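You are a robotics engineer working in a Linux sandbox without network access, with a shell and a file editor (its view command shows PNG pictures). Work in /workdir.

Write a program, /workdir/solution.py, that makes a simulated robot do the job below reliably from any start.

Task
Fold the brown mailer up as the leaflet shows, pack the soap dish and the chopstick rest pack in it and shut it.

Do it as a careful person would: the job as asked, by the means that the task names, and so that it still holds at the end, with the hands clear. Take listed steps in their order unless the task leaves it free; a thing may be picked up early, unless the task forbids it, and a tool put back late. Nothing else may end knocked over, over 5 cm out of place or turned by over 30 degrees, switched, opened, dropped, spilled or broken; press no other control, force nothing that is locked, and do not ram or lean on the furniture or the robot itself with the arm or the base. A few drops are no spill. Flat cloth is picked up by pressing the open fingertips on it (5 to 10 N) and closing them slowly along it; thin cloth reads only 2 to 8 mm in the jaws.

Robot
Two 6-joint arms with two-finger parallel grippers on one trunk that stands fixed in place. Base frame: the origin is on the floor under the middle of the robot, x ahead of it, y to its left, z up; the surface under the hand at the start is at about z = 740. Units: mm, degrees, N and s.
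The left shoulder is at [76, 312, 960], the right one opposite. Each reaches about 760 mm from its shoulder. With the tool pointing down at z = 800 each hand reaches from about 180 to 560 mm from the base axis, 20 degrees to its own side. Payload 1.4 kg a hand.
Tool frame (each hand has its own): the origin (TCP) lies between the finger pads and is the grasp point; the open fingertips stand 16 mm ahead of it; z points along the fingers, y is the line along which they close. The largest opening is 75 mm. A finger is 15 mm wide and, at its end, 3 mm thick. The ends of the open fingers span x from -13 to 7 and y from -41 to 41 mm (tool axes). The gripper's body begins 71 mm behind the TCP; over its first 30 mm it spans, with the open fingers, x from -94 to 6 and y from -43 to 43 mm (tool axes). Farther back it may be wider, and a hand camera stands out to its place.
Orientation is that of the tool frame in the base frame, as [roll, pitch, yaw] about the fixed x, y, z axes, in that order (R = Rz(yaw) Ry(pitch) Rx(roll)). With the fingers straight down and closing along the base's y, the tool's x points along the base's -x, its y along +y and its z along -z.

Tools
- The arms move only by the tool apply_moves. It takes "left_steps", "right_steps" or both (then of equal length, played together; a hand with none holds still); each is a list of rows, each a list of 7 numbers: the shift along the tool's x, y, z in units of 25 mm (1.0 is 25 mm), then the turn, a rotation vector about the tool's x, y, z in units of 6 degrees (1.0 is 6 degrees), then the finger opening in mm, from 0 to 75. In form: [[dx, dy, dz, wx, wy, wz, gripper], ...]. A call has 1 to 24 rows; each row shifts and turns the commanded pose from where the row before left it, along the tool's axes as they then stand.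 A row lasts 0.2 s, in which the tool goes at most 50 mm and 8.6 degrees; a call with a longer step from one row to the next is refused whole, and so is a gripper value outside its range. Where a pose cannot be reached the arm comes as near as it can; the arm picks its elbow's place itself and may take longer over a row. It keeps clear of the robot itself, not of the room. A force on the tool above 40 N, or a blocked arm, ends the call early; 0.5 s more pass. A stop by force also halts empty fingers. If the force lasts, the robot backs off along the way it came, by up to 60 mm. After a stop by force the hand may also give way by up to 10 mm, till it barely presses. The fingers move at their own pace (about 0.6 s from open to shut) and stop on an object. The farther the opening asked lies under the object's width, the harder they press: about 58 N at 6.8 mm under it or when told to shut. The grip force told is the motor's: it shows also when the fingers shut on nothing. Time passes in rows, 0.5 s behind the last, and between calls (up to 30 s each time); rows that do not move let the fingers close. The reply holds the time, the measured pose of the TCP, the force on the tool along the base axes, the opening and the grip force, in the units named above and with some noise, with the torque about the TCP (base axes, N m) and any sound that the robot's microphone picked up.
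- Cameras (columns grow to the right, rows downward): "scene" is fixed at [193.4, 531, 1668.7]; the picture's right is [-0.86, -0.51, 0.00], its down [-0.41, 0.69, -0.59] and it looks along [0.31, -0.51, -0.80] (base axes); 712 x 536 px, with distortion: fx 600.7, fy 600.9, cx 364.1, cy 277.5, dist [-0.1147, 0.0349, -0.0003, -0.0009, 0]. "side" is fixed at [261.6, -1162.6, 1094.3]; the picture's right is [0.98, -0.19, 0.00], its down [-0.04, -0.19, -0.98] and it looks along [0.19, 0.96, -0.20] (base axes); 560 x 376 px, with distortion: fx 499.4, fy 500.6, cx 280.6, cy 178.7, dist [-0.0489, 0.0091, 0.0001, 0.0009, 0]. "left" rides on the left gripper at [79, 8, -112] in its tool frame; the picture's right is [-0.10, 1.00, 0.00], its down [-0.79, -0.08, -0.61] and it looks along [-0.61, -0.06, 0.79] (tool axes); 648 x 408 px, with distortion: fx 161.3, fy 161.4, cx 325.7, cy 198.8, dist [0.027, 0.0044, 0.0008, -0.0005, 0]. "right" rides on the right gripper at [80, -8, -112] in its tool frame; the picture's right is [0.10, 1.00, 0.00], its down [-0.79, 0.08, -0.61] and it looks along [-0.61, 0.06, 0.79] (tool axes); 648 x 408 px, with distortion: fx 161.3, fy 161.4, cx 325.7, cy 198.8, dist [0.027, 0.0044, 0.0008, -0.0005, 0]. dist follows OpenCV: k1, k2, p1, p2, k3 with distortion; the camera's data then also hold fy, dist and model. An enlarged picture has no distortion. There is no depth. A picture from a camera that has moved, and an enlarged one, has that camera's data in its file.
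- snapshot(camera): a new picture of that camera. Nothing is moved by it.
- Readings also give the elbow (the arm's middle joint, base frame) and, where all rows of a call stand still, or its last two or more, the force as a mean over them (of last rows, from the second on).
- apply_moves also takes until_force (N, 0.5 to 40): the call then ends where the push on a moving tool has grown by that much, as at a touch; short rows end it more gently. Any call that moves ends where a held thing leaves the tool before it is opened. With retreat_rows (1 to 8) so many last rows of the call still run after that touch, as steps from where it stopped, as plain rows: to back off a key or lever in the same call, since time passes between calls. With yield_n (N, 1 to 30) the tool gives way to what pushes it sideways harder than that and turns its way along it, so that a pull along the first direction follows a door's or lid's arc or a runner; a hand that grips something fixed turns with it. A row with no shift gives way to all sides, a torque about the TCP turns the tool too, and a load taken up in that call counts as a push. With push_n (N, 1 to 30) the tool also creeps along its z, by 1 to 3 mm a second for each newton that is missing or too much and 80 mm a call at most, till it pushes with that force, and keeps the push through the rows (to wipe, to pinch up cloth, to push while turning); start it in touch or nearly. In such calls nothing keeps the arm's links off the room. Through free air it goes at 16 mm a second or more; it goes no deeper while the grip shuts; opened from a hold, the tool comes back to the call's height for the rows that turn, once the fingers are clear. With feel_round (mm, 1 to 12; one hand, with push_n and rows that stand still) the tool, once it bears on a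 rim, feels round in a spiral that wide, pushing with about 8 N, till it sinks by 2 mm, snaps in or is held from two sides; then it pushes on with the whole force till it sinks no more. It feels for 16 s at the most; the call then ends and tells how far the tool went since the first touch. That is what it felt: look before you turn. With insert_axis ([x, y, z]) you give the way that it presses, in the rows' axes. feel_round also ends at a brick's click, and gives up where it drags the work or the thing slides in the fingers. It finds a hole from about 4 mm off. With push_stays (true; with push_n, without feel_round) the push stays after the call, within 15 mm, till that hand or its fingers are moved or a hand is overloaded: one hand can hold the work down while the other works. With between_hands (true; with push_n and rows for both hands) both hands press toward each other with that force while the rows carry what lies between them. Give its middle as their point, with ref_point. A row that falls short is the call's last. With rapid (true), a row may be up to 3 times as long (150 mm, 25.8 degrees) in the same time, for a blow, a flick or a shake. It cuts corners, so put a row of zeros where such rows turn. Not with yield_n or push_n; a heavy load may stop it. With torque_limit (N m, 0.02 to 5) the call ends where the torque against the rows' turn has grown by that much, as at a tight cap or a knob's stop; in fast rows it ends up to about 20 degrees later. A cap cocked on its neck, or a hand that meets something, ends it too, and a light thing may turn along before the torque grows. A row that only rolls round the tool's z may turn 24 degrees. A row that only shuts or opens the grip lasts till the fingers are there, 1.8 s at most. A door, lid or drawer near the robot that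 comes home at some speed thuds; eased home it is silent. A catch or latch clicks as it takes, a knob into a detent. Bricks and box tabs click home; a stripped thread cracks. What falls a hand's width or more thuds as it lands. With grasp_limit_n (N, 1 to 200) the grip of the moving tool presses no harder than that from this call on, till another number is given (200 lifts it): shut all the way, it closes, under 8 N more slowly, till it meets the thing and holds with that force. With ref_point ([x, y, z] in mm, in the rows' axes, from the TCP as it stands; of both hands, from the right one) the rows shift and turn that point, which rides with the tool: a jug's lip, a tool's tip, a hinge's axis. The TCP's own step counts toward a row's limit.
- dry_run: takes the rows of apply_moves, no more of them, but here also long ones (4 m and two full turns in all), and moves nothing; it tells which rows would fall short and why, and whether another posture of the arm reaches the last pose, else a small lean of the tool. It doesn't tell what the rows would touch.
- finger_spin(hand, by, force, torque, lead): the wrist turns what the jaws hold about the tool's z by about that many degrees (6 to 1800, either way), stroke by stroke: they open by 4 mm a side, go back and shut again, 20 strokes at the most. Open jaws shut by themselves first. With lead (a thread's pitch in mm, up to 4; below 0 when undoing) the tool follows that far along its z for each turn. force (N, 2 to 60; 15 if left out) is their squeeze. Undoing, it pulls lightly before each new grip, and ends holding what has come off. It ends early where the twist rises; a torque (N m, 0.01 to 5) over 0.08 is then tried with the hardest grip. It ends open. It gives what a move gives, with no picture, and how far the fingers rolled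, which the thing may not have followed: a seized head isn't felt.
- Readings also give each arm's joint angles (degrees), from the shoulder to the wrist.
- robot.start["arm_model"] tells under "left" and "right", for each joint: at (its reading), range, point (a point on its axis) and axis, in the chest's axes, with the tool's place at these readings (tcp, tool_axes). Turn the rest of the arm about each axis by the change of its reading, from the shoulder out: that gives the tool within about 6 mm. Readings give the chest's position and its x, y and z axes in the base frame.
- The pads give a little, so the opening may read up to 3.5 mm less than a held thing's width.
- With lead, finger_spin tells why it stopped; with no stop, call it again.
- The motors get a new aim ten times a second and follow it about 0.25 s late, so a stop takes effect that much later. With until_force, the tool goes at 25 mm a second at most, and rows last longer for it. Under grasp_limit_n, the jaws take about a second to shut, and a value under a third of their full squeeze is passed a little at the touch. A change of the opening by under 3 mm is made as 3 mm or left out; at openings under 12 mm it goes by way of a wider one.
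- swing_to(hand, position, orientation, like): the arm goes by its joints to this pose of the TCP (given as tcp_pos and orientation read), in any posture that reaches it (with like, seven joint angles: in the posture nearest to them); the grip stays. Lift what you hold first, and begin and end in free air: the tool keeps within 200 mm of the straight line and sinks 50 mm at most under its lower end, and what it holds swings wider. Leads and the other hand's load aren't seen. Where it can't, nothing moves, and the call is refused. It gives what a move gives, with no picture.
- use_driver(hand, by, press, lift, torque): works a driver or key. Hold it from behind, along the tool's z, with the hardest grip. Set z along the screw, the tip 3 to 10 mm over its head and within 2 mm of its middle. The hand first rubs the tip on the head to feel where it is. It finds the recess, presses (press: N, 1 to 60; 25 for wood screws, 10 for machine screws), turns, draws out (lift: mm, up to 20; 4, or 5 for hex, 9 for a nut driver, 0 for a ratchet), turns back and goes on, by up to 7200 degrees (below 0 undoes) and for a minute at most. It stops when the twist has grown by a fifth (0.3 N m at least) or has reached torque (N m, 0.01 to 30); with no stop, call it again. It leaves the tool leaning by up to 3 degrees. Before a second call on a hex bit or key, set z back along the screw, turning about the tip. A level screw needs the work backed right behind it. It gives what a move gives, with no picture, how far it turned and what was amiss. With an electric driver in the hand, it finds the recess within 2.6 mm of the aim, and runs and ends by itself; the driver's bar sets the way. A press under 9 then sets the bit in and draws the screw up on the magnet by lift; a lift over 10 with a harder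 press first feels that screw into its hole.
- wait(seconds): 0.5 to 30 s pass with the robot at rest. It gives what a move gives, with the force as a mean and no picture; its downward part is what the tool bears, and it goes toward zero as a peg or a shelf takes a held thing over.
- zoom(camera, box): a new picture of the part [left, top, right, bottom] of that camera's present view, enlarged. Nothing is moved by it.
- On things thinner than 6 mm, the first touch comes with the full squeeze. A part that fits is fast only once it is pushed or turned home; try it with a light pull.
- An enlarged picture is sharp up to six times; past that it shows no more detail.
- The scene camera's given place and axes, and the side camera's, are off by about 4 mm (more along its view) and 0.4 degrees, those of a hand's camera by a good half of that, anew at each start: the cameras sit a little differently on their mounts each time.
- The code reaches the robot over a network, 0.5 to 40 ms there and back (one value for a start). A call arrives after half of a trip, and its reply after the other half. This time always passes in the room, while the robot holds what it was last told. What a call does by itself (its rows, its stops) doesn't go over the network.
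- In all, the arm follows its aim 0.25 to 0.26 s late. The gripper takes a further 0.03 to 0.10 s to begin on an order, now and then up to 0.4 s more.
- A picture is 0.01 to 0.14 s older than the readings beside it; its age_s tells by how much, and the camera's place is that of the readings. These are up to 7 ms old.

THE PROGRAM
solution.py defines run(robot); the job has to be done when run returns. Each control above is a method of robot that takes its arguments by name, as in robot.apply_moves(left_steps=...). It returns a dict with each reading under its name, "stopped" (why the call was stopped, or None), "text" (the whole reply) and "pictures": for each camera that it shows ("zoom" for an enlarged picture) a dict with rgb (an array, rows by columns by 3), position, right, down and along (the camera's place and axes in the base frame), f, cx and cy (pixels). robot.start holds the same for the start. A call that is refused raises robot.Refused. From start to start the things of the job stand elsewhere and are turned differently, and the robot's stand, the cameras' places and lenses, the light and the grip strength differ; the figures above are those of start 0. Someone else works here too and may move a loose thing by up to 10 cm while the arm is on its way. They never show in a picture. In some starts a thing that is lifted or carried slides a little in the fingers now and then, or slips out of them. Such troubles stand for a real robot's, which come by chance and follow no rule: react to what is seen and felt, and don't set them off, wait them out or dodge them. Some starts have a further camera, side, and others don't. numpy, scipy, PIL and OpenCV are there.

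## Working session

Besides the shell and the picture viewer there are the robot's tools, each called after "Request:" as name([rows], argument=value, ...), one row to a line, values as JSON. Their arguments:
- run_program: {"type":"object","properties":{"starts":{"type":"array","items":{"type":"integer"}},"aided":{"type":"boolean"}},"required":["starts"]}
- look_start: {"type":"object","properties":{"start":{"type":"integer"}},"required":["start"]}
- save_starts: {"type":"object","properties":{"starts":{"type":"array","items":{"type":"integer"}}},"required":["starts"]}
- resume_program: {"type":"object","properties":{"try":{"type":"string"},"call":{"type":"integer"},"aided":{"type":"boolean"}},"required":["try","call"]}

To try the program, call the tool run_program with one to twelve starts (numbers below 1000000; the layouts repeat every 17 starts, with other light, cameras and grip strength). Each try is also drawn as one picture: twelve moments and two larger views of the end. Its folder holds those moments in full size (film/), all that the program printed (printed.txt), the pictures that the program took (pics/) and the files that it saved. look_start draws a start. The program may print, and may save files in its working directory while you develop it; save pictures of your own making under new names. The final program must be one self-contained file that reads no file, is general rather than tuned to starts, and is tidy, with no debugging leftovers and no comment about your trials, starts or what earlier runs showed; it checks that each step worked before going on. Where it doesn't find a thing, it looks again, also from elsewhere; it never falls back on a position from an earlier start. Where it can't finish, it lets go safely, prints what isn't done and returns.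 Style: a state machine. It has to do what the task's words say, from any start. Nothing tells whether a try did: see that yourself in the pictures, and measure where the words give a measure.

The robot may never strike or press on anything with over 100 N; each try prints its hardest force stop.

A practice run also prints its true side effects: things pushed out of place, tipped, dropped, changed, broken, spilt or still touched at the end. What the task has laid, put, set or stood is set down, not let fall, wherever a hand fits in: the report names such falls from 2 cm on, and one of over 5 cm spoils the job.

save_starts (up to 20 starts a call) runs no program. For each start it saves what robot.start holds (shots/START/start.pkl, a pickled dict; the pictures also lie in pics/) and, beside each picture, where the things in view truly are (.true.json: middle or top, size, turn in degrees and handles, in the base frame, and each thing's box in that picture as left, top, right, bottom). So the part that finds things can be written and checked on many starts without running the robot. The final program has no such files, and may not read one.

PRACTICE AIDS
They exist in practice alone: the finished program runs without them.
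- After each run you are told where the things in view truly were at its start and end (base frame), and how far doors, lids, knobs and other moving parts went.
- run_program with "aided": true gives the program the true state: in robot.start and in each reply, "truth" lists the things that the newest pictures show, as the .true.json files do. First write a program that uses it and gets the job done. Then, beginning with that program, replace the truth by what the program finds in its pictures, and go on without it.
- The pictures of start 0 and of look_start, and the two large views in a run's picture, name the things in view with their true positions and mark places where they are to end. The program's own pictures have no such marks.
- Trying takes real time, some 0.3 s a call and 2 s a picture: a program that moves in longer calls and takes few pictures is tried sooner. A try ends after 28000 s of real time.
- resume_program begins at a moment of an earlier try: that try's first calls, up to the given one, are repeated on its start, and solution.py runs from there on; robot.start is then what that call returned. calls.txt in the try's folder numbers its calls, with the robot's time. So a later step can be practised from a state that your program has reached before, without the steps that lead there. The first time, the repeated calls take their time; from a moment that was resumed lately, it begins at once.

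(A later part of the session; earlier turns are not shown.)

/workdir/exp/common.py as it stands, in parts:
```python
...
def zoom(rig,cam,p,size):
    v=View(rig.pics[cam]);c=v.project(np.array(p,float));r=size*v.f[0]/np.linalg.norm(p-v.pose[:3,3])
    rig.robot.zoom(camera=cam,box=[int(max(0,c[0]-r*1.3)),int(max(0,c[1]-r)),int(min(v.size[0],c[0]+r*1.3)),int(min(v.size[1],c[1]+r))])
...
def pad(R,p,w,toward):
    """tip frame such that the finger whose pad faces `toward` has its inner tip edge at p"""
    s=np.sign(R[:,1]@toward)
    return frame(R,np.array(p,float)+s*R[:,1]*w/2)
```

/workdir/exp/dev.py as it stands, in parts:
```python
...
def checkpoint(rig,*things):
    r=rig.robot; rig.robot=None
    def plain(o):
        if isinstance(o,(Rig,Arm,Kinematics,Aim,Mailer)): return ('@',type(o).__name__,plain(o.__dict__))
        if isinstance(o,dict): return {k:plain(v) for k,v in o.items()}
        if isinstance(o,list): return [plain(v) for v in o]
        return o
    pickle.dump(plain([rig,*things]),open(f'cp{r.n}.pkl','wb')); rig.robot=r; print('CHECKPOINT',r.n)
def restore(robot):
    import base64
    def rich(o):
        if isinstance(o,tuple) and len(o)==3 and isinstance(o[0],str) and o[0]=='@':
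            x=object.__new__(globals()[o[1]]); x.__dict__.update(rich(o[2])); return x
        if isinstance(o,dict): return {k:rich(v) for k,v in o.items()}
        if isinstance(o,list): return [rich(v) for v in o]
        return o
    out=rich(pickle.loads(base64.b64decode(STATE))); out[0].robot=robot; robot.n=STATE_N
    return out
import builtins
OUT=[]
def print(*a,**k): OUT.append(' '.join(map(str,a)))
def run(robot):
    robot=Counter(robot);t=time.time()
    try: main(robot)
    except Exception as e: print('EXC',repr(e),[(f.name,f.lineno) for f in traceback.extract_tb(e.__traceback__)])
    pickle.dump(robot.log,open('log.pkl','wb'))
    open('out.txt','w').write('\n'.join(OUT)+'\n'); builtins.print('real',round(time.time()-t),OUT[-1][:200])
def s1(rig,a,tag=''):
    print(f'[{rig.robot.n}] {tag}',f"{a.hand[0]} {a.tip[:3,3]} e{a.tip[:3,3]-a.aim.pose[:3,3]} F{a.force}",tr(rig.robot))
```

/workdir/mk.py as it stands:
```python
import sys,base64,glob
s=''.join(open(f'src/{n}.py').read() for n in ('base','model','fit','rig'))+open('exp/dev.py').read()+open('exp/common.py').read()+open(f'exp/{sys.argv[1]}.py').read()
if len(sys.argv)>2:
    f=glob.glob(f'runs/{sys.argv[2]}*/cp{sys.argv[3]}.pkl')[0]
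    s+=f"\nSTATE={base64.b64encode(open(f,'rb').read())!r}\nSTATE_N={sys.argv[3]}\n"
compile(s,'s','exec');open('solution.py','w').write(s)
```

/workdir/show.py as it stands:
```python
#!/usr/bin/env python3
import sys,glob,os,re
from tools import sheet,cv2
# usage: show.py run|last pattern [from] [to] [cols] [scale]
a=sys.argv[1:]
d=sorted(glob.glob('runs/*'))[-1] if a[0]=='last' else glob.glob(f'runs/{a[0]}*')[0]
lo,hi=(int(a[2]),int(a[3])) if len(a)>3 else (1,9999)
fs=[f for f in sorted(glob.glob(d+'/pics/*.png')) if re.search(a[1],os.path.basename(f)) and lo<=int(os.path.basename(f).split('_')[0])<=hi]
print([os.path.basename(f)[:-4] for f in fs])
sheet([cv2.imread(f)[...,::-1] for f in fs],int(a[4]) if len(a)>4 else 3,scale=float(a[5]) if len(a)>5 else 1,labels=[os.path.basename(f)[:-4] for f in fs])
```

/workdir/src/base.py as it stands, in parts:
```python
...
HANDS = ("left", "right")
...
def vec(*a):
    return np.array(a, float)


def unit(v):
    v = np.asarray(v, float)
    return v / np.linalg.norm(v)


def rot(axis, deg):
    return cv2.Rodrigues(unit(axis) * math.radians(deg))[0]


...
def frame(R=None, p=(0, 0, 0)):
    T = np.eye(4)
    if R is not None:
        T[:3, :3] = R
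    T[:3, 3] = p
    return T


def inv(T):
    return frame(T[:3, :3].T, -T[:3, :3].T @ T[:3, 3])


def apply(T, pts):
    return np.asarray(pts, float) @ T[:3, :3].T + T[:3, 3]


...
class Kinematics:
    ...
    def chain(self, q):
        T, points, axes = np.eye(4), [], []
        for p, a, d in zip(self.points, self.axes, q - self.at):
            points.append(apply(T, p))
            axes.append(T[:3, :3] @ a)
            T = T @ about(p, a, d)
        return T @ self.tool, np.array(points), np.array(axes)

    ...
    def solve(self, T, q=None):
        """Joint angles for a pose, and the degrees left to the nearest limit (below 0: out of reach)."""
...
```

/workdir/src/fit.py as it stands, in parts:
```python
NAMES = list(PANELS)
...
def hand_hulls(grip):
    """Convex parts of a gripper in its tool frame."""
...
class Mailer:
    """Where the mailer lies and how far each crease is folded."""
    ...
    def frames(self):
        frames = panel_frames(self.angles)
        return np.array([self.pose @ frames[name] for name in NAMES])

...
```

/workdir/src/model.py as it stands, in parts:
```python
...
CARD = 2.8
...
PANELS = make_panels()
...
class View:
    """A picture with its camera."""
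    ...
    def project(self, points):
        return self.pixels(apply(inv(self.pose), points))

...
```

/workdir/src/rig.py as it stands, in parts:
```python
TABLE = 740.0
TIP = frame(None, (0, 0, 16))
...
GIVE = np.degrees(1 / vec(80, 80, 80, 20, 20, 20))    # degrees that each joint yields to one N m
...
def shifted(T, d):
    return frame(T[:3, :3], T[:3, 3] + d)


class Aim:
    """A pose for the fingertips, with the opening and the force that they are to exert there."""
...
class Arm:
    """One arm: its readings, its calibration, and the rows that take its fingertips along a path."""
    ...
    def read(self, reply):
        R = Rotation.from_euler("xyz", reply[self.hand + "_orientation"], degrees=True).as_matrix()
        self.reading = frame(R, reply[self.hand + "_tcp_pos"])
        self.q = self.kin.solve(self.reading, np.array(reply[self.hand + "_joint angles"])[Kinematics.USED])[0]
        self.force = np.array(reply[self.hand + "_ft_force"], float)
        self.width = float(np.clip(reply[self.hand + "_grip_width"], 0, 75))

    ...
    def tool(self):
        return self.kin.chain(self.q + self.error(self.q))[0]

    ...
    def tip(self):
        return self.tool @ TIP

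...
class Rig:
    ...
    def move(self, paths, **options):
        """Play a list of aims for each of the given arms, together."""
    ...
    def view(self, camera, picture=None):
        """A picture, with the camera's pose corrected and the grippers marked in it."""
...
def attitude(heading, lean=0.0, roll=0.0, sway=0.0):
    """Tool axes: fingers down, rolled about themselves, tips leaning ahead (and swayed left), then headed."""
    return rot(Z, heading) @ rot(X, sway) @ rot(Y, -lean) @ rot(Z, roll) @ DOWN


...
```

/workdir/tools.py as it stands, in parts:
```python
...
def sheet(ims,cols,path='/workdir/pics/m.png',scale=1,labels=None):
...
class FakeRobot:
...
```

Request:
resume_program(try="010_start12", call=37, aided=true)

```text
start 12: the program ran to its end; ended at 66 s after 26 calls; force stops 0; side effects: post box is still touched; picture: runs/018_start12/film.png
truly, at the start (base frame, mm): brown mailer middle [384.0, -7.0, 741.0], turned -128.0 degrees; soap dish middle [530.0, 313.0, 749.0], turned 112.0 degrees; brown mailer inside top [387.0, -9.0, 743.0], turned -128.0 degrees; chopstick rest pack middle [433.0, -319.0, 748.0], turned 134.0 degrees; brown mailer right back ear middle [379.0, -155.0, 741.0], turned to 0.0 degrees (shut 90.0, open 0.0); brown mailer right outer wall middle [306.0, -109.0, 741.0], turned to -0.0 degrees (shut 90.0, open 0.0); brown mailer right wall top middle [285.0, -135.0, 741.0], turned to 0.0 degrees (shut 90.0, open 0.0); brown mailer right inner wall middle [265.0, -161.0, 741.0], turned to 0.0 degrees (shut 90.0, open 0.0); brown mailer right lid wing middle [456.0, -200.0, 741.0], turned to 0.0 degrees (shut 90.0, open 0.0); brown mailer back wall middle [453.0, -60.0, 741.0],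 turned to -0.0 degrees (shut 90.0, open 0.0); brown mailer right front ear middle [242.0, -50.0, 741.0], turned to -0.0 degrees (shut 90.0, open 0.0); brown mailer lid middle [521.0, -113.0, 741.0], turned to -0.0 degrees (shut 90.0, open 0.0); brown mailer front wall middle [315.0, 46.0, 741.0], turned to 0.0 degrees (shut 90.0, open 0.0); brown mailer tuck flap middle [587.0, -163.0, 741.0], turned to -0.0 degrees (shut 90.0, open 0.0); brown mailer left back ear middle [526.0, 36.0, 741.0], turned to 0.0 degrees (shut 90.0, open 0.0); brown mailer left lid wing middle [589.0, -27.0, 741.0], turned to 0.0 degrees (shut 90.0, open 0.0)
truly, at the end (base frame, mm): brown mailer middle [412.0, 2.0, 741.0], turned -95.0 degrees; soap dish middle [530.0, 313.0, 749.0], turned 112.0 degrees; brown mailer inside top [416.0, 1.0, 743.0], turned -95.0 degrees; chopstick rest pack middle [433.0, -319.0, 748.0], turned 134.0 degrees; brown mailer right inner wall middle [396.0, -190.0, 754.0], turned to 3.5 degrees (shut 90.0, open 0.0); brown mailer right wall top middle [398.0, -159.0, 743.0], turned to 15.8 degrees (shut 90.0, open 0.0); brown mailer left outer wall middle [423.0, 130.0, 742.0], turned to 0.0 degrees (shut 90.0, open 0.0); brown mailer right outer wall middle [401.0, -126.0, 742.0], turned to 0.3 degrees (shut 90.0, open 0.0); brown mailer front wall middle [325.0, 9.0, 742.0], turned to 0.0 degrees (shut 90.0, open 0.0); brown mailer back wall middle [499.0, -6.0, 741.0], turned to 0.0 degrees (shut 90.0, open 0.0); brown mailer left front ear middle [337.0, 129.0, 742.0], turned to 0.0 degrees (shut 90.0, open 0.0); brown mailer left back ear middle [508.0, 114.0, 742.0], turned to 0.0 degrees (shut 90.0, open 0.0); brown mailer left wall top middle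 [426.0, 163.0, 742.0], turned to 0.1 degrees (shut 90.0, open 0.0); brown mailer right front ear middle [316.0, -111.0, 742.0], turned to 0.0 degrees (shut 90.0, open 0.0); brown mailer right back ear middle [488.0, -126.0, 742.0], turned to 0.0 degrees (shut 90.0, open 0.0); brown mailer left inner wall middle [429.0, 196.0, 742.0], turned to -0.0 degrees (shut 90.0, open 0.0)
truly, parts that move: brown mailer right back ear turns from 90 (shut) to 0 (open) degrees: 0 at the start, 0 to 0 on the way, 0 at the end; brown mailer right outer wall turns from 90 (shut) to 0 (open) degrees: -0 at the start, -0 to 2 on the way, 0.3 at the end; brown mailer right wall top turns from 90 (shut) to 0 (open) degrees: 0 at the start, 0 to 40 on the way, 15.8 at the end; brown mailer right inner wall turns from 90 (shut) to 0 (open) degrees: 0 at the start, 0 to 17.7 on the way, 3.5 at the end; brown mailer right lid wing turns from 90 (shut) to 0 (open) degrees: 0 at the start, 0 to 0 on the way, 0 at the end; brown mailer back wall turns from 90 (shut) to 0 (open) degrees: -0 at the start, -0 to -0 on the way, 0 at the end; brown mailer right front ear turns from 90 (shut) to 0 (open) degrees: -0 at the start, -0 to -0 on the way, 0 at the end; brown mailer lid turns from 90 (shut) to 0 (open) degrees: -0 at the start, -0 to -0 on the way, -0 at the end
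real 27 [63] a38 r [ 390.7 -153.1  812.2] e[-3.3 22.5 -9.6] F[ 3.  -0.2 -2.2] box [412.0, 2.0, 741.0] -95.0 t0 innerR=3.5 outerR=0.3 topR=15.8
```

```bash
cd /workdir && ./p | sed 's/box .412.0, 2.0, 741.0. -95.0 t0//'; ./show.py last zoom 1 999 4 0.7
```

```text
runs/018_start12
[38] down r [388.5 -208.5 746.1] e[-2.7 -0.9 -1. ] F[0.8 0.2 4.7] 
[39] in r [388.7 -199. 746.9] e[-3. 2.7 0.8] F[0.6 -11.2 5.9] 
[41] a2 r [388.8 -199.4 747.6] e[-2.9 2.1 -2.8] F[2. -9.1 -2.5] 
[43] a6 r [388.7 -198.9 755.5] e[-3. 2. -3.4] F[-1.3 -7.9 -0.7]  innerR=2.1 outerR=1.7 topR=2.3
[45] a9 r [388.7 -198.1 762.1] e[-3.2 2. -3.3] F[-0.6 -8. -0.2]  innerR=5.3 outerR=2.0 topR=5.4
[47] a12 r [388.8 -197. 766.6] e[-3.2 1.9 -5.1] F[-0.5 -7.4 0. ]  innerR=8.2 outerR=1.2 topR=8.4
[49] a15 r [389. -194.5 772.6] e[-3.1 3. -5.3] F[-1.5 -8.2 0.4]  innerR=11.1 outerR=1.3 topR=11.3
[51] a18 r [388.9 -193.9 776.4] e[-3.3 1.8 -7.7] F[-0.3 -6.5 -0.4]  innerR=12.7 outerR=1.6 topR=12.8
[53] a21 r [389.5 -190.3 782.8] e[-2.9 3.1 -7.4] F[0.5 -5.3 -0.6]  innerR=15.1 outerR=1.9 topR=16.6
[55] a24 r [389.6 -186.1 789.1] e[-3.1 4.9 -7.1] F[2.4 -5.7 -0.5]  innerR=16.9 outerR=1.2 topR=23.0
[57] a27 r [390.3 -179. 795.2] e[-2.6 9.2 -6.8] F[0.5 -4.6 1.5]  innerR=17.7 topR=33.0
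[59] a30 r [390.6 -173.1 799.7] e[-2.6 12.1 -7.9] F[-3.4 -4.5 2.8]  innerR=17.7 topR=40.0
[61] a34 r [389.9 -164.8 806.1] e[-3.7 15.8 -8.8] F[-1.5 -0.6 -0.9]  innerR=3.5 outerR=0.3 topR=15.8
[63] a38 r [390.7 -153.1 812.2] e[-3.3 22.5 -9.6] F[3. -0.2 -2.2]  innerR=3.5 outerR=0.3 topR=15.8
['054_zoom', '056_zoom', '059_zoom', '061_zoom', '063_zoom', '065_zoom', '067_zoom', '070_zoom', '072_zoom', '074_zoom', '076_zoom', '078_zoom']
```

View /workdir/pics/m.png

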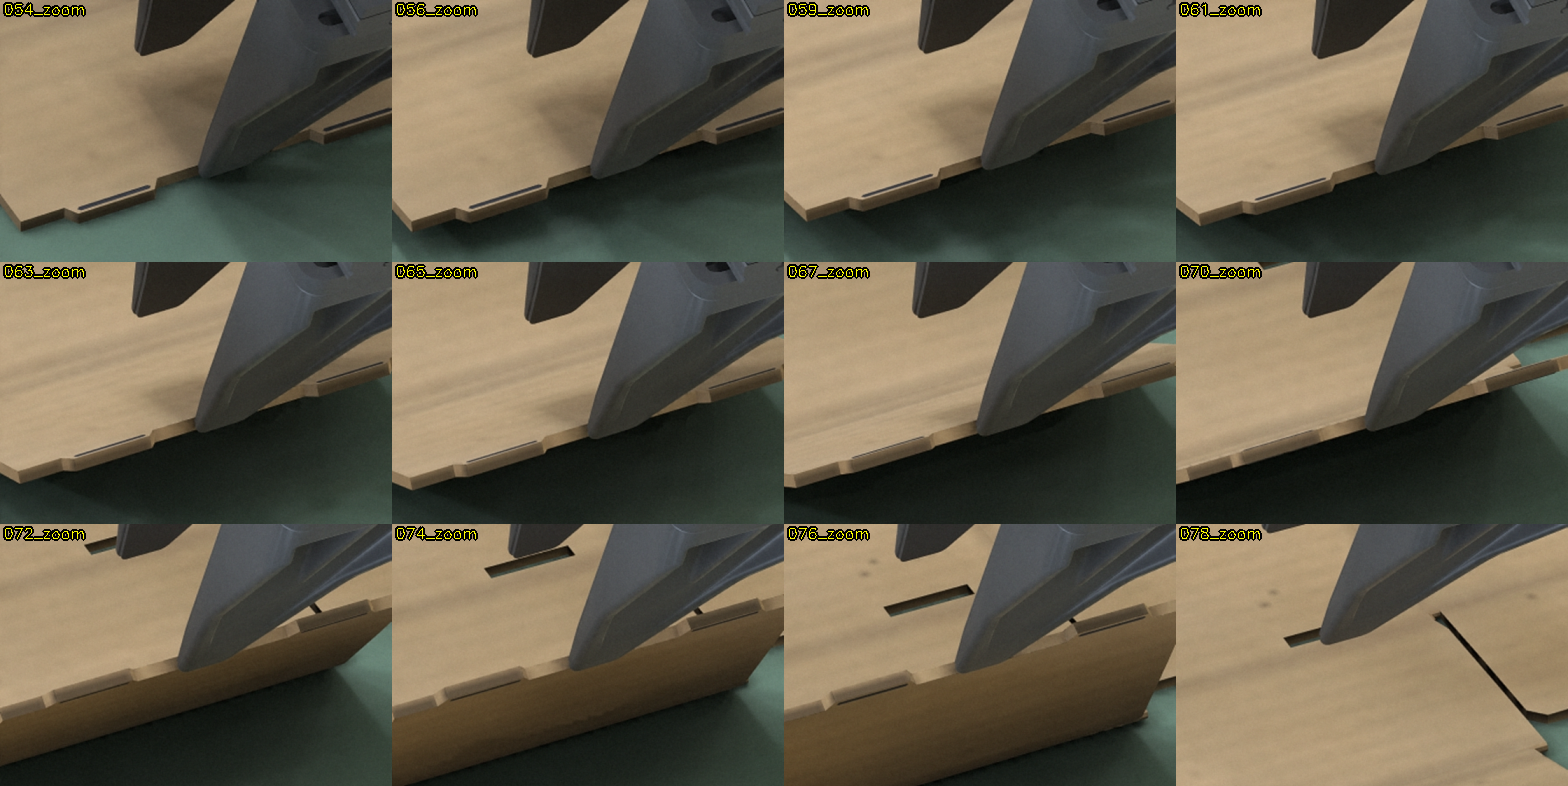

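```bash
cd /workdir
cat > exp/e8.py <<'E'
def main(robot):
    rig,m=restore(robot);L,R=rig.arms['left'],rig.arms['right']
    B=m.pose;W=20
    H=frame(attitude(0,0,-40,-25),apply(B,(55,42,CARD)))
    rig.move({L:[Aim(L.aim.pose),Aim(shifted(L.aim.pose,Z*20)),Aim(shifted(H,Z*20))],R:[Aim(shifted(R.aim.pose,Z*20),W)]})
    checkpoint(rig,m)
    for hinge,out,Lv,F,A,steps in (((55,-57.5,0),-Y,60,14,attitude(m.yaw+90,15,90,0),(2,5,9,13,17,22,27,33,40)),):
        o=B[:3,:3]@out
        def rad(a): return -(o*math.cos(math.radians(a))+Z*math.sin(math.radians(a)))
        def arc(a,r): return apply(B,hinge)+z0*Z-r*rad(a)
        def P(a,r): return pad(A,arc(a,r),W,rad(0))
        z0=2
        T=P(0,Lv+4)
        rig.move({L:[Aim(H,pace=8),Aim(H,force=-24*Z)],R:[Aim(shifted(T,Z*20),W),Aim(shifted(T,6*Z),pace=10),Aim(T,pace=3),Aim(T,force=-1.5*Z)]});s1(rig,R,'down')
        z0+=R.tip[2,3]-T[2,3]
        rig.move({L:[Aim(L.aim.pose,force=-24*Z)]*3+[Aim(L.aim.pose,force=-24*Z+5*o)],R:[Aim(P(0,Lv),force=-1.5*Z+2*rad(0),pace=2),Aim(P(0,Lv-2),force=-6*Z+F*rad(0))]});s1(rig,R,'in')
        a0=0
        for a1 in steps:
            rig.move({R:[Aim(P(a,Lv-2),force=F*rad(a)-3*Z+min(.28*a,4)*rad(a-90)) for a in np.linspace(a0,a1,4)[1:]]});a0=a1
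            zoom(rig,'side',arc(a1,Lv-10),30);s1(rig,R,f'a{a1}')
            if (R.tip[:3,3]-R.aim.pose[:3,3])@rad(a1)>10: break
    rig.move({R:[Aim(P(a1,Lv)),Aim(P(a1,Lv+15))]})
    zoom(rig,'side',arc(a1,Lv-10),30);s1(rig,R,f'free')
    checkpoint(rig,m)
E
python3 mk.py e8 010 37
```

```text
(no output)
```

Request:
resume_program(try="010_start12", call=37, aided=true)

```text
start 12: the program ran to its end; ended at 52 s after 3 calls; force stops 0; side effects: post box is still touched; post box front is still touched; picture: runs/019_start12/film.png
truly, at the start (base frame, mm): brown mailer middle [384.0, -7.0, 741.0], turned -128.0 degrees; soap dish middle [530.0, 313.0, 749.0], turned 112.0 degrees; brown mailer inside top [387.0, -9.0, 743.0], turned -128.0 degrees; chopstick rest pack middle [433.0, -319.0, 748.0], turned 134.0 degrees; brown mailer right back ear middle [379.0, -155.0, 741.0], turned to 0.0 degrees (shut 90.0, open 0.0); brown mailer right outer wall middle [306.0, -109.0, 741.0], turned to -0.0 degrees (shut 90.0, open 0.0); brown mailer right wall top middle [285.0, -135.0, 741.0], turned to 0.0 degrees (shut 90.0, open 0.0); brown mailer right inner wall middle [265.0, -161.0, 741.0], turned to 0.0 degrees (shut 90.0, open 0.0); brown mailer right lid wing middle [456.0, -200.0, 741.0], turned to 0.0 degrees (shut 90.0, open 0.0); brown mailer back wall middle [453.0, -60.0, 741.0], turned to -0.0 degrees (shut 90.0, open 0.0); brown mailer right front ear middle [242.0, -50.0, 741.0], turned to -0.0 degrees (shut 90.0, open 0.0); brown mailer lid middle [521.0, -113.0, 741.0], turned to -0.0 degrees (shut 90.0, open 0.0); brown mailer front wall middle [315.0, 46.0, 741.0], turned to 0.0 degrees (shut 90.0, open 0.0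); brown mailer tuck flap middle [587.0, -163.0, 741.0], turned to -0.0 degrees (shut 90.0, open 0.0); brown mailer left back ear middle [526.0, 36.0, 741.0], turned to 0.0 degrees (shut 90.0, open 0.0); brown mailer left lid wing middle [589.0, -27.0, 741.0], turned to 0.0 degrees (shut 90.0, open 0.0)
truly, at the end (base frame, mm): brown mailer middle [412.0, 2.0, 741.0], turned -95.0 degrees; soap dish middle [530.0, 313.0, 749.0], turned 112.0 degrees; brown mailer inside top [416.0, 1.0, 743.0], turned -95.0 degrees; chopstick rest pack middle [433.0, -319.0, 748.0], turned 134.0 degrees; brown mailer front wall middle [325.0, 9.0, 741.0], turned to -0.0 degrees (shut 90.0, open 0.0); brown mailer back wall middle [499.0, -6.0, 741.0], turned to 0.0 degrees (shut 90.0, open 0.0); brown mailer right front ear middle [316.0, -111.0, 742.0], turned to 0.0 degrees (shut 90.0, open 0.0); brown mailer right back ear middle [488.0, -126.0, 742.0], turned to 0.0 degrees (shut 90.0, open 0.0); brown mailer right outer wall middle [401.0, -126.0, 742.0], turned to 0.0 degrees (shut 90.0, open 0.0); brown mailer right wall top middle [398.0, -160.0, 742.0], turned to 0.0 degrees (shut 90.0, open 0.0); brown mailer lid middle [585.0, -13.0, 741.0], turned to -0.0 degrees (shut 90.0, open 0.0); brown mailer right lid wing middle [576.0, -122.0, 742.0], turned to 0.0 degrees (shut 90.0, open 0.0); brown mailer right inner wall middle [395.0, -192.0, 742.0], turned to 0.0 degrees (shut 90.0, open 0.0); brown mailer left back ear middle [508.0, 114.0, 742.0], turned to 0.0 degrees (shut 90.0, open 0.0); brown mailer left front ear middle [337.0, 129.0, 742.0], turned to 0.0 degrees (shut 90.0, open 0.0); brown mailer left outer wall middle [423.0, 130.0, 742.0], turned to 0.0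 degrees (shut 90.0, open 0.0)
truly, parts that move: brown mailer right back ear turns from 90 (shut) to 0 (open) degrees: 0 at the start, 0 to 0 on the way, 0 at the end; brown mailer right outer wall turns from 90 (shut) to 0 (open) degrees: -0 at the start, -0 to -0 on the way, 0 at the end; brown mailer right wall top turns from 90 (shut) to 0 (open) degrees: 0 at the start, 0 to 0 on the way, 0 at the end; brown mailer right inner wall turns from 90 (shut) to 0 (open) degrees: 0 at the start, 0 to 0 on the way, 0 at the end; brown mailer right lid wing turns from 90 (shut) to 0 (open) degrees: 0 at the start, 0 to 0 on the way, 0 at the end; brown mailer back wall turns from 90 (shut) to 0 (open) degrees: -0 at the start, -0 to -0 on the way, 0 at the end; brown mailer right front ear turns from 90 (shut) to 0 (open) degrees: -0 at the start, -0 to -0 on the way, 0 at the end; brown mailer lid turns from 90 (shut) to 0 (open) degrees: -0 at the start, -0 to -0 on the way, -0 at the end
real 7 EXC Trouble('a pose was out of reach') [('run', 774), ('main', 855), ('move', 609), ('send', 599)]
```

```bash
cd /workdir && ./p | sed 's/box .412.0, 2.0, 741.0. -95.0 t0//'
```

```text
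runs/019_start12
CHECKPOINT 38
[39] down r [292.7 -42.7 745.4] e[-0.6 -2.3 0.8] F[0.7 -1.5 2.9] 
 ! 40 right hand out of reach, approached as far as the arm can: row 8 (row 8: the arm would meet the other arm; short by 8.0 mm and 1.0 degrees)
EXC Trouble('a pose was out of reach') [('run', 774), ('main', 855), ('move', 609), ('send', 599)]
```

```bash
cd /workdir && cat > geo.py <<'E'
from tools import *
from scipy.spatial import ConvexHull
def cyl(a,b,r,n=10):
    a,b=np.array(a,float),np.array(b,float);d=unit(b-a);e=unit(np.cross(d,X if abs(d[0])<.8 else Y));f=np.cross(d,e)
    return np.array([p+r*(e*math.cos(t)+f*math.sin(t)) for p in (a,b) for t in np.arange(n)*2*math.pi/n])
def arm_parts(kin,q,grip,side):
    T,P,A=kin.chain(q);out={}
    for k,h in enumerate(hand_hulls(grip)): out[f'h{k}']=apply(T,h)
    Rc=rot(Y,-38);c=vec(80,-8*side,-112)
    out['cam']=apply(T,np.array([(x,y,z) for x in(-13,13) for y in(-13,13) for z in(-26,0)])@Rc.T+c)
    out['stalk']=apply(T,cyl((-20,0,-124),c+Rc@vec(0,0,-13),6,4))
    out['motor']=cyl(P[4]+A[4]*8,P[4]-A[4]*36,31)
    j=P[4]+A[4]*((P[5]-P[4])@A[4])
    out['link']=cyl(P[3],P[3]+(j-P[3])*.6,33)
    out['j4']=cyl(P[3]-35*A[3],P[3]+35*A[3],30)
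    d=unit(P[3]-P[2]);n=np.cross(d,A[2])
    out['fore']=cyl(P[2]+60*d+45*n,P[3],30)
    out['upper']=cyl(P[1],P[2],36)
    return out
def draw_parts(im,view,parts,s=1,col=(0,255,255)):
    for h in parts.values():
        px=(view.project(h)+.5)*s-.5
        cv2.polylines(im,[cv2.convexHull((px*16).astype(np.int32))],True,col,1,cv2.LINE_AA,4)
if __name__=='__main__':
    ims=[]
    for n,cam in ((0,'side'),(1,'side'),(3,'side'),(13,'scene'),(11,'scene'),(6,'side')):
        s=FakeRobot(n).start;v=View(s['pictures'][cam]);S=2.4
        im=cv2.resize((255*(v.rgb/255.)**.6).astype(np.uint8),None,fx=S,fy=S,interpolation=cv2.INTER_CUBIC);best=None
        for h in HANDS:
            a=Arm(s,h);d=np.linalg.norm(a.tool[:3,3]-v.pose[:3,3])
            if best is None or d<best[0]: best=(d,a)
        a=best[1];draw_parts(im,v,arm_parts(a.kin,a.q,75,a.side),S)
        c=(v.project(apply(a.tool,(-10,0,-130)))*S).astype(int)
        ims.append(cv2.getRectSubPix(im,(600,520),tuple(map(float,c))))
    sheet(ims,3)
E
python3 geo.py
```

```text
(no output)
```

View /workdir/pics/m.png

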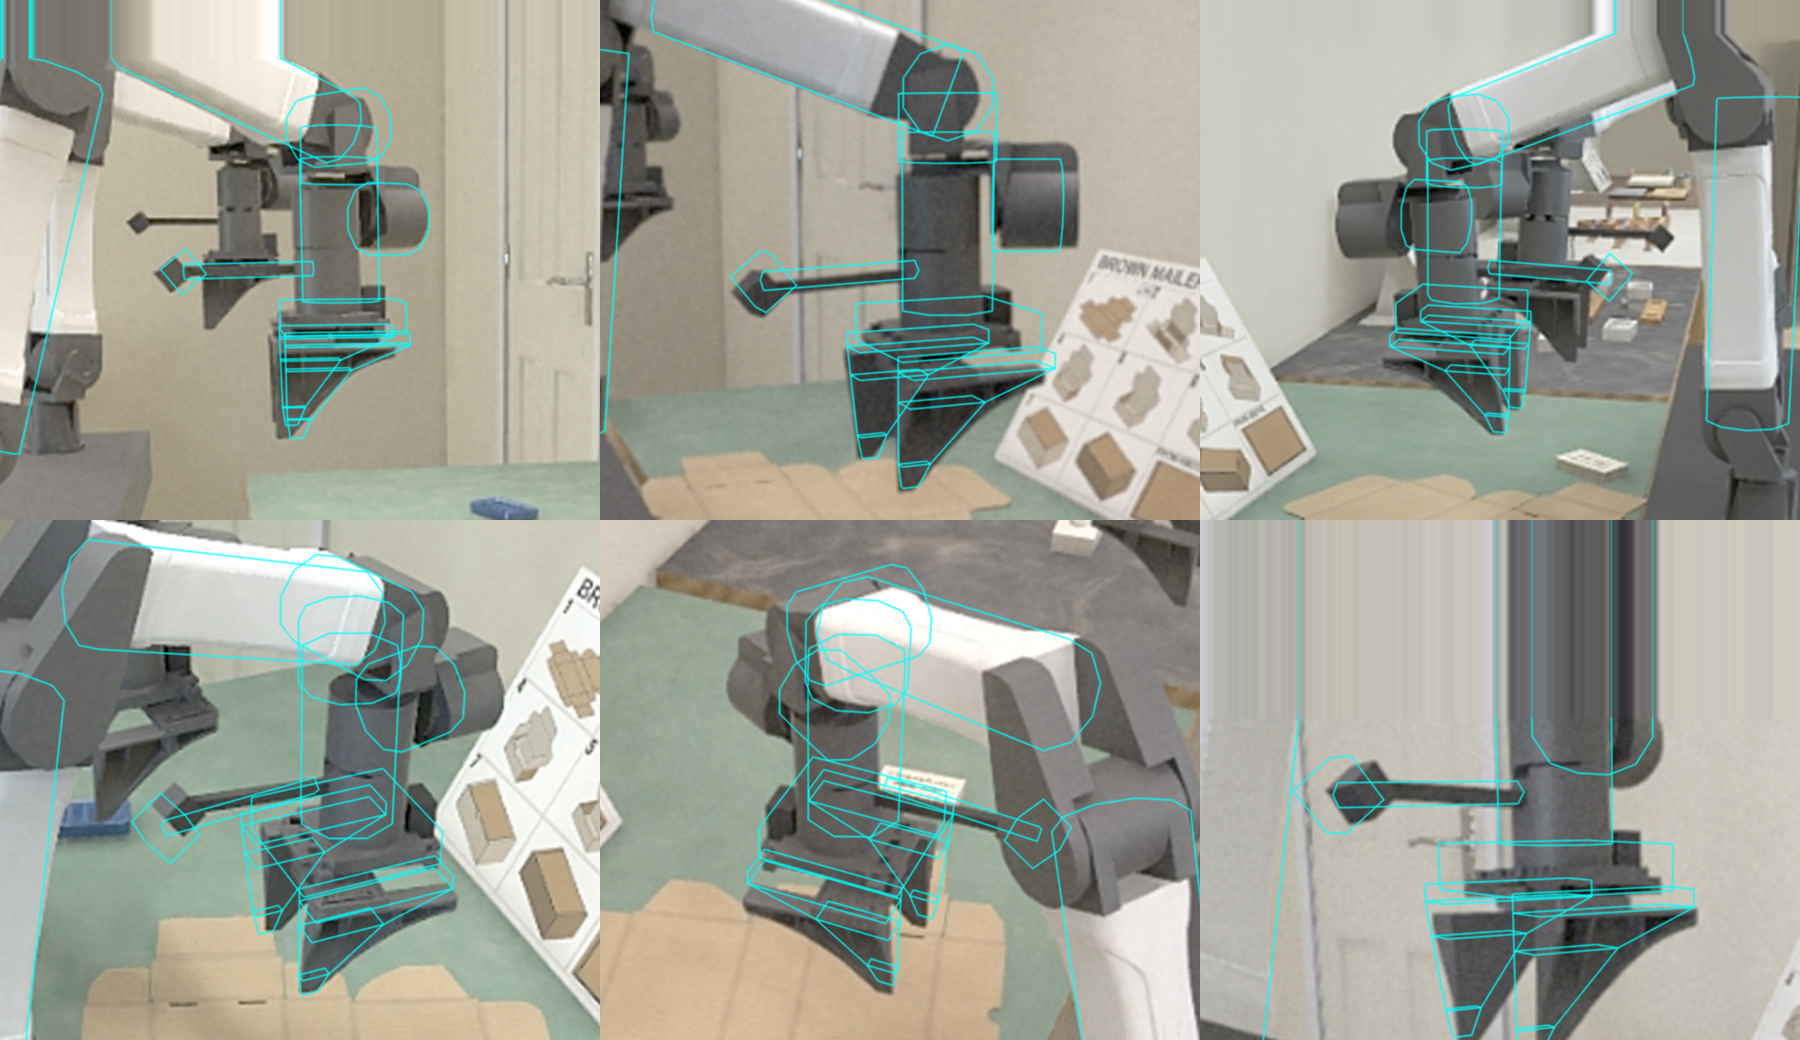

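```bash
cd /workdir && python3 - <<'E'
s=open('geo.py').read()
s=s.replace("for x in(-13,13) for y in(-13,13) for z in(-26,0)","for x in(-10,10) for y in(-10,10) for z in(-21,0)").replace("P[4]-A[4]*36,31)","P[4]-A[4]*48,33)")
s=s[:s.index("if __name__")]
s+='''
import base64
def gap(a,b):
    ca,cb=a.mean(0),b.mean(0);far=np.linalg.norm(ca-cb)-np.linalg.norm(a-ca,axis=1).max()-np.linalg.norm(b-cb,axis=1).max()
    if far>80: return far
    D=(a[:,None]-b[None]).reshape(-1,3)
    w=optimize.nnls(np.vstack([D.T,np.full(len(D),100.)]),vec(0,0,0,100),maxiter=5000)[0]
    return float(np.linalg.norm(D.T@w/w.sum()))
def nearest(A,B):
    d=min((gap(a,b),i,j) for i,a in A.items() for j,b in B.items());return (round(d[0],1),d[1],d[2])
SLAB={'slab':np.array([(x,y,z) for x in(-60,160) for y in(-430,430) for z in(785,845)],float)}
def load(run,n):
    import __main__
    def rich(o):
        if isinstance(o,tuple) and len(o)==3 and isinstance(o[0],str) and o[0]=='@':
            x=object.__new__(globals()[o[1]]); x.__dict__.update(rich(o[2])); return x
        if isinstance(o,dict): return {k:rich(v) for k,v in o.items()}
        if isinstance(o,list): return [rich(v) for v in o]
        return o
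    return rich(pickle.load(open(glob.glob(f'/workdir/runs/{run}*/cp{n}.pkl')[0],'rb')))
def posed(arm,aim,cmd=False):
    p=aim.pose[:3,3];b=math.degrees(math.atan2(p[1]+300*arm.side,p[0]-60))
    q,room=arm.kin.solve(aim.pose@inv(TIP),vec(b,30,100,50,90,b))
    if cmd:
        _,P,A=arm.kin.chain(q);q=q+GIVE*np.einsum("ni,ni->n",np.cross(p-P,aim.force),A)/1000
        room=min(room,float(np.min(np.minimum(q-arm.kin.range[:,0],arm.kin.range[:,1]-q))))
    return arm_parts(arm.kin,q,aim.grip or 0,arm.side),q,room
def panels(m):
    return {n:apply(T,[(u,v,z) for u,v in PANELS[n][3] for z in(0,CARD)]) for n,T in zip(NAMES,m.frames())}
def check(aims,m=None,tag=''):
    C={a:posed(a,x,True) for a,x in aims.items()};Rl={a:posed(a,x)[0] for a,x in aims.items()};s=tag
    for a,(p,q,room) in C.items():
        low=min((h[:,2].min()-TABLE,k) for k,h in Rl[a].items() if k not in('h0','h4'))
        s+=f' | {a.hand[0]} room {room:.0f} slab {nearest(p,SLAB)[0]:.0f} low {low[0]:.0f}{low[1]}'
        if m:
            for k,h in panels(m).items():
                d=nearest(Rl[a],{k:h})
                if d[0]<12: s+=f' {k}:{d[0]:.0f}{d[1]}'
    if len(C)==2: s+=f' | arms {nearest(*[c[0] for c in C.values()])} real {nearest(*Rl.values())[0]}'
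    print(s);return list(Rl.values())
def render(parts,m,eye=(-.5,-1,.6),size=380,span=520):
    d=-unit(eye);r=unit(np.cross(d,Z));dn=np.cross(d,r);c=m.pose[:3,3]+Z*90
    im=np.full((size,size,3),(90,130,105),np.uint8);zb=np.full((size,size),1e9);yy,xx=np.mgrid[:size,:size]
    for P,col in [(panels(m),(215,170,110))]+[(p,k) for p,k in zip(parts,((120,120,200),(200,110,110)))]:
        for h in P.values():
            L=(h-c)@np.array([r,dn,d]).T*size/span+(size/2,size/2,0);H=ConvexHull(L,qhull_options='QJ')
            for f,e in zip(H.simplices,H.equations):
                if e[2]>-.02: continue
                mk=np.zeros((size,size),np.uint8);cv2.fillConvexPoly(mk,(L[f,:2]*16).astype(np.int32),1,8,4);i=np.nonzero(mk)
                z=np.clip(-(e[0]*i[1]+e[1]*i[0]+e[3])/e[2],L[f,2].min(),L[f,2].max());o=z<zb[i];i=(i[0][o],i[1][o])
                zb[i]=z[o];im[i]=np.array(col)*(.6+.4*(e[:3]@unit((-.4,-.6,-.7))))
    return im
def pad(R,p,w,toward): return frame(R,np.array(p,float)+np.sign(R[:,1]@toward)*R[:,1]*w/2)
_s=FakeRobot(12).start;L,R=Arm(_s,'left'),Arm(_s,'right')
'''
open('geo.py','w').write(s)
E
cat > t3.py <<'E'
from geo import *
rig,m=load('010',37);B=m.pose;o=-B[:3,1]
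H=frame(attitude(0,0,-40,-25),apply(B,(55,42,CARD)))
for F in (11,14): p=check({L:Aim(H,0,-24*Z+5*o),R:Aim(pad(attitude(m.yaw+90,15,90,0),apply(B,(55,-115.5,2.8)),20,-o),20,-6*Z-F*o)},m)
H=frame(attitude(0,10,0,-25),apply(B,(-30,0,CARD)))
for F in (6.5,9): q=check({L:Aim(H,0,-15*Z),R:Aim(pad(attitude(m.yaw+90,15,90,0),apply(B,(25,-115.5,2.8)),30,-o),30,-3*Z-F*o)},m)
sheet([render(p,m),render(p,m,(0,-1,.1)),render(q,m),render(q,m,(-1,0,.1))],4)
E
time python3 t3.py
```

```text
 | l room 41 slab 82 low 13h1 floor:0h0 back:8h0 | r room 63 slab 89 low 16h1 front:0h0 | arms (17.3, 'fore', 'motor') real 41.2
 | l room 41 slab 82 low 13h1 floor:0h0 back:8h0 | r room 63 slab 94 low 16h1 front:0h0 | arms (10.8, 'fore', 'motor') real 41.2
 | l room 68 slab 90 low 13h1 floor:0h4 | r room 59 slab 88 low 16h1 front:0h0 | arms (8.0, 'cam', 'h2') real 0.0
 | l room 68 slab 90 low 13h1 floor:0h4 | r room 59 slab 92 low 16h1 front:0h0 | arms (7.1, 'cam', 'h3') real 0.0
real	0m1.521s
user	0m1.650s
sys	0m0.060s
```

View /workdir/pics/m.png

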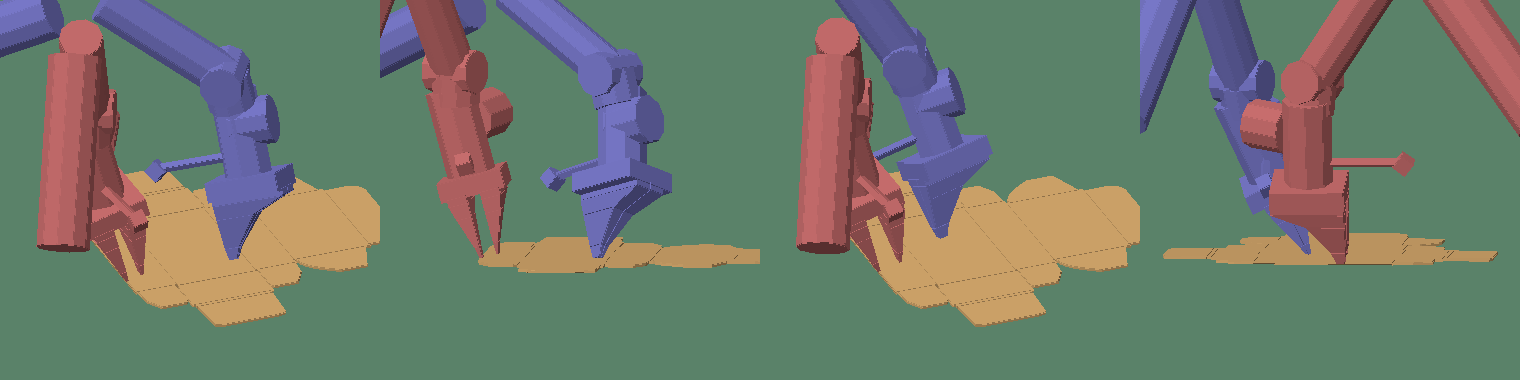

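```bash
cd /workdir; cat > t3.py <<'E'
from geo import *
for cx in (340,410,450):
  m=Mailer(frame(rot(Z,-90),(cx,0,TABLE)));B=m.pose;o=-B[:3,1]
  for u,v,lean,roll,sway in ((55,42,0,-40,-35),(55,42,-10,-40,-30),(55,80,0,-40,-25),(55,80,0,-40,-35)):
    H=frame(attitude(0,lean,roll,sway),apply(B,(u,v,CARD)))
    p=check({L:Aim(H,0,-24*Z+5*o),R:Aim(pad(attitude(0,15,90,0),apply(B,(u,-115.5,2.8)),20,-o),20,-6*Z-14*o)},None,f'{cx} {u,v,lean,roll,sway}')
E
python3 t3.py; sed -i 's/attitude(0,0,-40,-25),apply(B,(55,42,CARD))/attitude(0,0,-40,-35),apply(B,(55,45,CARD))/' exp/e8.py; python3 mk.py e8 010 37
```

```text
340 (55, 42, 0, -40, -35) | l room 60 slab 85 low 10h1 | r room 50 slab 27 low 16h1 | arms (43.5, 'h8', 'h5') real 64.1
340 (55, 42, -10, -40, -30) | l room 47 slab 82 low 12h1 | r room 50 slab 27 low 16h1 | arms (49.4, 'h8', 'h4') real 81.5
340 (55, 80, 0, -40, -25) | l room 47 slab 82 low 13h1 | r room 50 slab 27 low 16h1 | arms (57.2, 'h8', 'h4') real 83.5
340 (55, 80, 0, -40, -35) | l room 54 slab 83 low 10h1 | r room 50 slab 27 low 16h1 | arms (65.5, 'h8', 'h4') real 80.5
410 (55, 42, 0, -40, -35) | l room 47 slab 82 low 10h1 | r room 58 slab 95 low 16h1 | arms (24.4, 'fore', 'motor') real 64.1
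410 (55, 42, -10, -40, -30) | l room 22 slab 78 low 12h1 | r room 58 slab 95 low 16h1 | arms (21.5, 'fore', 'motor') real 57.9
410 (55, 80, 0, -40, -25) | l room -99 slab 67 low 13h1 | r room 58 slab 95 low 16h1 | arms (14.0, 'fore', 'motor') real 43.2
410 (55, 80, 0, -40, -35) | l room 37 slab 80 low 10h1 | r room 58 slab 95 low 16h1 | arms (38.9, 'fore', 'motor') real 80.4
450 (55, 42, 0, -40, -35) | l room 36 slab 80 low 10h1 | r room 65 slab 93 low 16h1 | arms (12.7, 'fore', 'motor') real 64.1
450 (55, 42, -10, -40, -30) | l room -99 slab 54 low 10h1 | r room 65 slab 93 low 16h1 | arms (5.0, 'fore', 'motor') real 42.9
450 (55, 80, 0, -40, -25) | l room -99 slab 53 low 11h1 | r room 65 slab 93 low 16h1 | arms (1.1, 'fore', 'motor') real 41.7
450 (55, 80, 0, -40, -35) | l room -99 slab 50 low 10h1 | r room 65 slab 93 low 16h1 | arms (19.9, 'fore', 'motor') real 51.7
```

Request:
resume_program(try="010_start12", call=37, aided=true)

```text
start 12: the program ran to its end; ended at 64 s after 21 calls; force stops 0; side effects: post box is still touched; picture: runs/020_start12/film.png
truly, at the start (base frame, mm): brown mailer middle [384.0, -7.0, 741.0], turned -128.0 degrees; soap dish middle [530.0, 313.0, 749.0], turned 112.0 degrees; brown mailer inside top [387.0, -9.0, 743.0], turned -128.0 degrees; chopstick rest pack middle [433.0, -319.0, 748.0], turned 134.0 degrees; brown mailer right back ear middle [379.0, -155.0, 741.0], turned to 0.0 degrees (shut 90.0, open 0.0); brown mailer right outer wall middle [306.0, -109.0, 741.0], turned to -0.0 degrees (shut 90.0, open 0.0); brown mailer right wall top middle [285.0, -135.0, 741.0], turned to 0.0 degrees (shut 90.0, open 0.0); brown mailer right inner wall middle [265.0, -161.0, 741.0],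 turned to 0.0 degrees (shut 90.0, open 0.0); brown mailer right lid wing middle [456.0, -200.0, 741.0], turned to 0.0 degrees (shut 90.0, open 0.0); brown mailer back wall middle [453.0, -60.0, 741.0], turned to -0.0 degrees (shut 90.0, open 0.0); brown mailer right front ear middle [242.0, -50.0, 741.0], turned to -0.0 degrees (shut 90.0, open 0.0); brown mailer lid middle [521.0, -113.0, 741.0], turned to -0.0 degrees (shut 90.0, open 0.0); brown mailer front wall middle [315.0, 46.0, 741.0], turned to 0.0 degrees (shut 90.0, open 0.0); brown mailer tuck flap middle [587.0, -163.0, 741.0], turned to -0.0 degrees (shut 90.0, open 0.0); brown mailer left back ear middle [526.0, 36.0, 741.0], turned to 0.0 degrees (shut 90.0, open 0.0); brown mailer left lid wing middle [589.0, -27.0, 741.0], turned to 0.0 degrees (shut 90.0, open 0.0)
truly, at the end (base frame, mm): brown mailer middle [412.0, 1.0, 741.0], turned -95.0 degrees; soap dish middle [530.0, 313.0, 749.0], turned 112.0 degrees; brown mailer inside top [416.0, 1.0, 743.0], turned -95.0 degrees; chopstick rest pack middle [433.0, -319.0, 748.0], turned 134.0 degrees; brown mailer back wall middle [500.0, -6.0, 741.0], turned to 0.0 degrees (shut 90.0, open 0.0); brown mailer front wall middle [325.0, 9.0, 742.0], turned to 1.1 degrees (shut 90.0, open 0.0); brown mailer right front ear middle [316.0, -111.0, 742.0], turned to 0.0 degrees (shut 90.0, open 0.0); brown mailer right back ear middle [488.0, -126.0, 742.0], turned to 0.0 degrees (shut 90.0, open 0.0); brown mailer right outer wall middle [401.0, -127.0, 742.0], turned to 0.0 degrees (shut 90.0, open 0.0); brown mailer right wall top middle [398.0, -160.0, 742.0], turned to 0.0 degrees (shut 90.0, open 0.0); brown mailer lid middle [585.0, -13.0,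 741.0], turned to -0.0 degrees (shut 90.0, open 0.0); brown mailer right lid wing middle [577.0, -122.0, 742.0], turned to 0.0 degrees (shut 90.0, open 0.0); brown mailer right inner wall middle [396.0, -193.0, 742.0], turned to -0.0 degrees (shut 90.0, open 0.0); brown mailer left back ear middle [508.0, 114.0, 742.0], turned to 0.0 degrees (shut 90.0, open 0.0); brown mailer left outer wall middle [423.0, 129.0, 742.0], turned to 0.0 degrees (shut 90.0, open 0.0); brown mailer left front ear middle [337.0, 129.0, 742.0], turned to 0.0 degrees (shut 90.0, open 0.0)
truly, parts that move: brown mailer right back ear turns from 90 (shut) to 0 (open) degrees: 0 at the start, 0 to 0 on the way, 0 at the end; brown mailer right outer wall turns from 90 (shut) to 0 (open) degrees: -0 at the start, -0 to -0 on the way, 0 at the end; brown mailer right wall top turns from 90 (shut) to 0 (open) degrees: 0 at the start, 0 to 0 on the way, 0 at the end; brown mailer right inner wall turns from 90 (shut) to 0 (open) degrees: 0 at the start, 0 to 0 on the way, -0 at the end; brown mailer right lid wing turns from 90 (shut) to 0 (open) degrees: 0 at the start, 0 to 0 on the way, 0 at the end; brown mailer back wall turns from 90 (shut) to 0 (open) degrees: -0 at the start, -0 to -0 on the way, 0 at the end; brown mailer right front ear turns from 90 (shut) to 0 (open) degrees: -0 at the start, -0 to -0 on the way, 0 at the end; brown mailer lid turns from 90 (shut) to 0 (open) degrees: -0 at the start, -0 to -0 on the way, -0 at the end
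real 24 CHECKPOINT 58
```

```bash
cd /workdir && ./p | sed 's/box .412.0, 2.0, 741.0. -95.0 t0//'
```

```text
runs/020_start12
CHECKPOINT 38
[39] down r [291.9 -42.8 745.3] e[-1.4 -2.4 0.8] F[0.3 -1.7 1.9] 
[40] in r [301.2 -44.2 745.9] e[1.9 -3.3 0.5] F[-8.8 3.9 5.9] 
[42] a2 r [301.4 -44.1 746.3] e[2. -3.2 -1. ] F[-7.6 3. -1.5] box [412.0, 1.0, 741.0] -95.0 t0 front=0.2
[44] a5 r [301.3 -44.1 746.3] e[1.7 -3.2 -4.1] F[-8.2 1.9 -0.5] box [412.0, 1.0, 741.0] -95.0 t0 front=0.2
[46] a9 r [301.3 -44.1 746.3] e[1.2 -3.1 -8.1] F[-8.3 0.6 -0.7] box [412.0, 1.0, 741.0] -95.0 t0 front=0.2
[48] a13 r [301.2 -44.1 746.3] e[0.5 -3.1 -12.1] F[-8.2 1.7 -0.6] box [412.0, 1.0, 741.0] -95.0 t0 front=0.2
[50] a17 r [301.2 -44.1 746.3] e[-0.6 -3. -16. ] F[-8.3 1.5 -0.8] box [412.0, 1.0, 741.0] -95.0 t0 front=0.2
[52] a22 r [301.2 -44.1 746.3] e[-2.3 -2.8 -20.7] F[-7.7 0.8 -2.2] box [412.0, 1.0, 741.0] -95.0 t0 front=0.2
[54] a27 r [301.2 -44.2 746.3] e[-4.4 -2.8 -25.4] F[-8.1 0.5 -0.6] box [412.0, 1.0, 741.0] -95.0 t0 front=0.2
[56] a33 r [301.2 -44.2 746.3] e[-7.4 -2.5 -30.6] F[-7.7 1.1 -0.7] box [412.0, 1.0, 741.0] -95.0 t0 front=0.2
[58] free r [287.8 -38.1 762.3] e[-6.6 2.4 -23.9] F[0.1 1.3 -1.1] box [412.0, 1.0, 741.0] -95.0 t0 front=1.1
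CHECKPOINT 58
```

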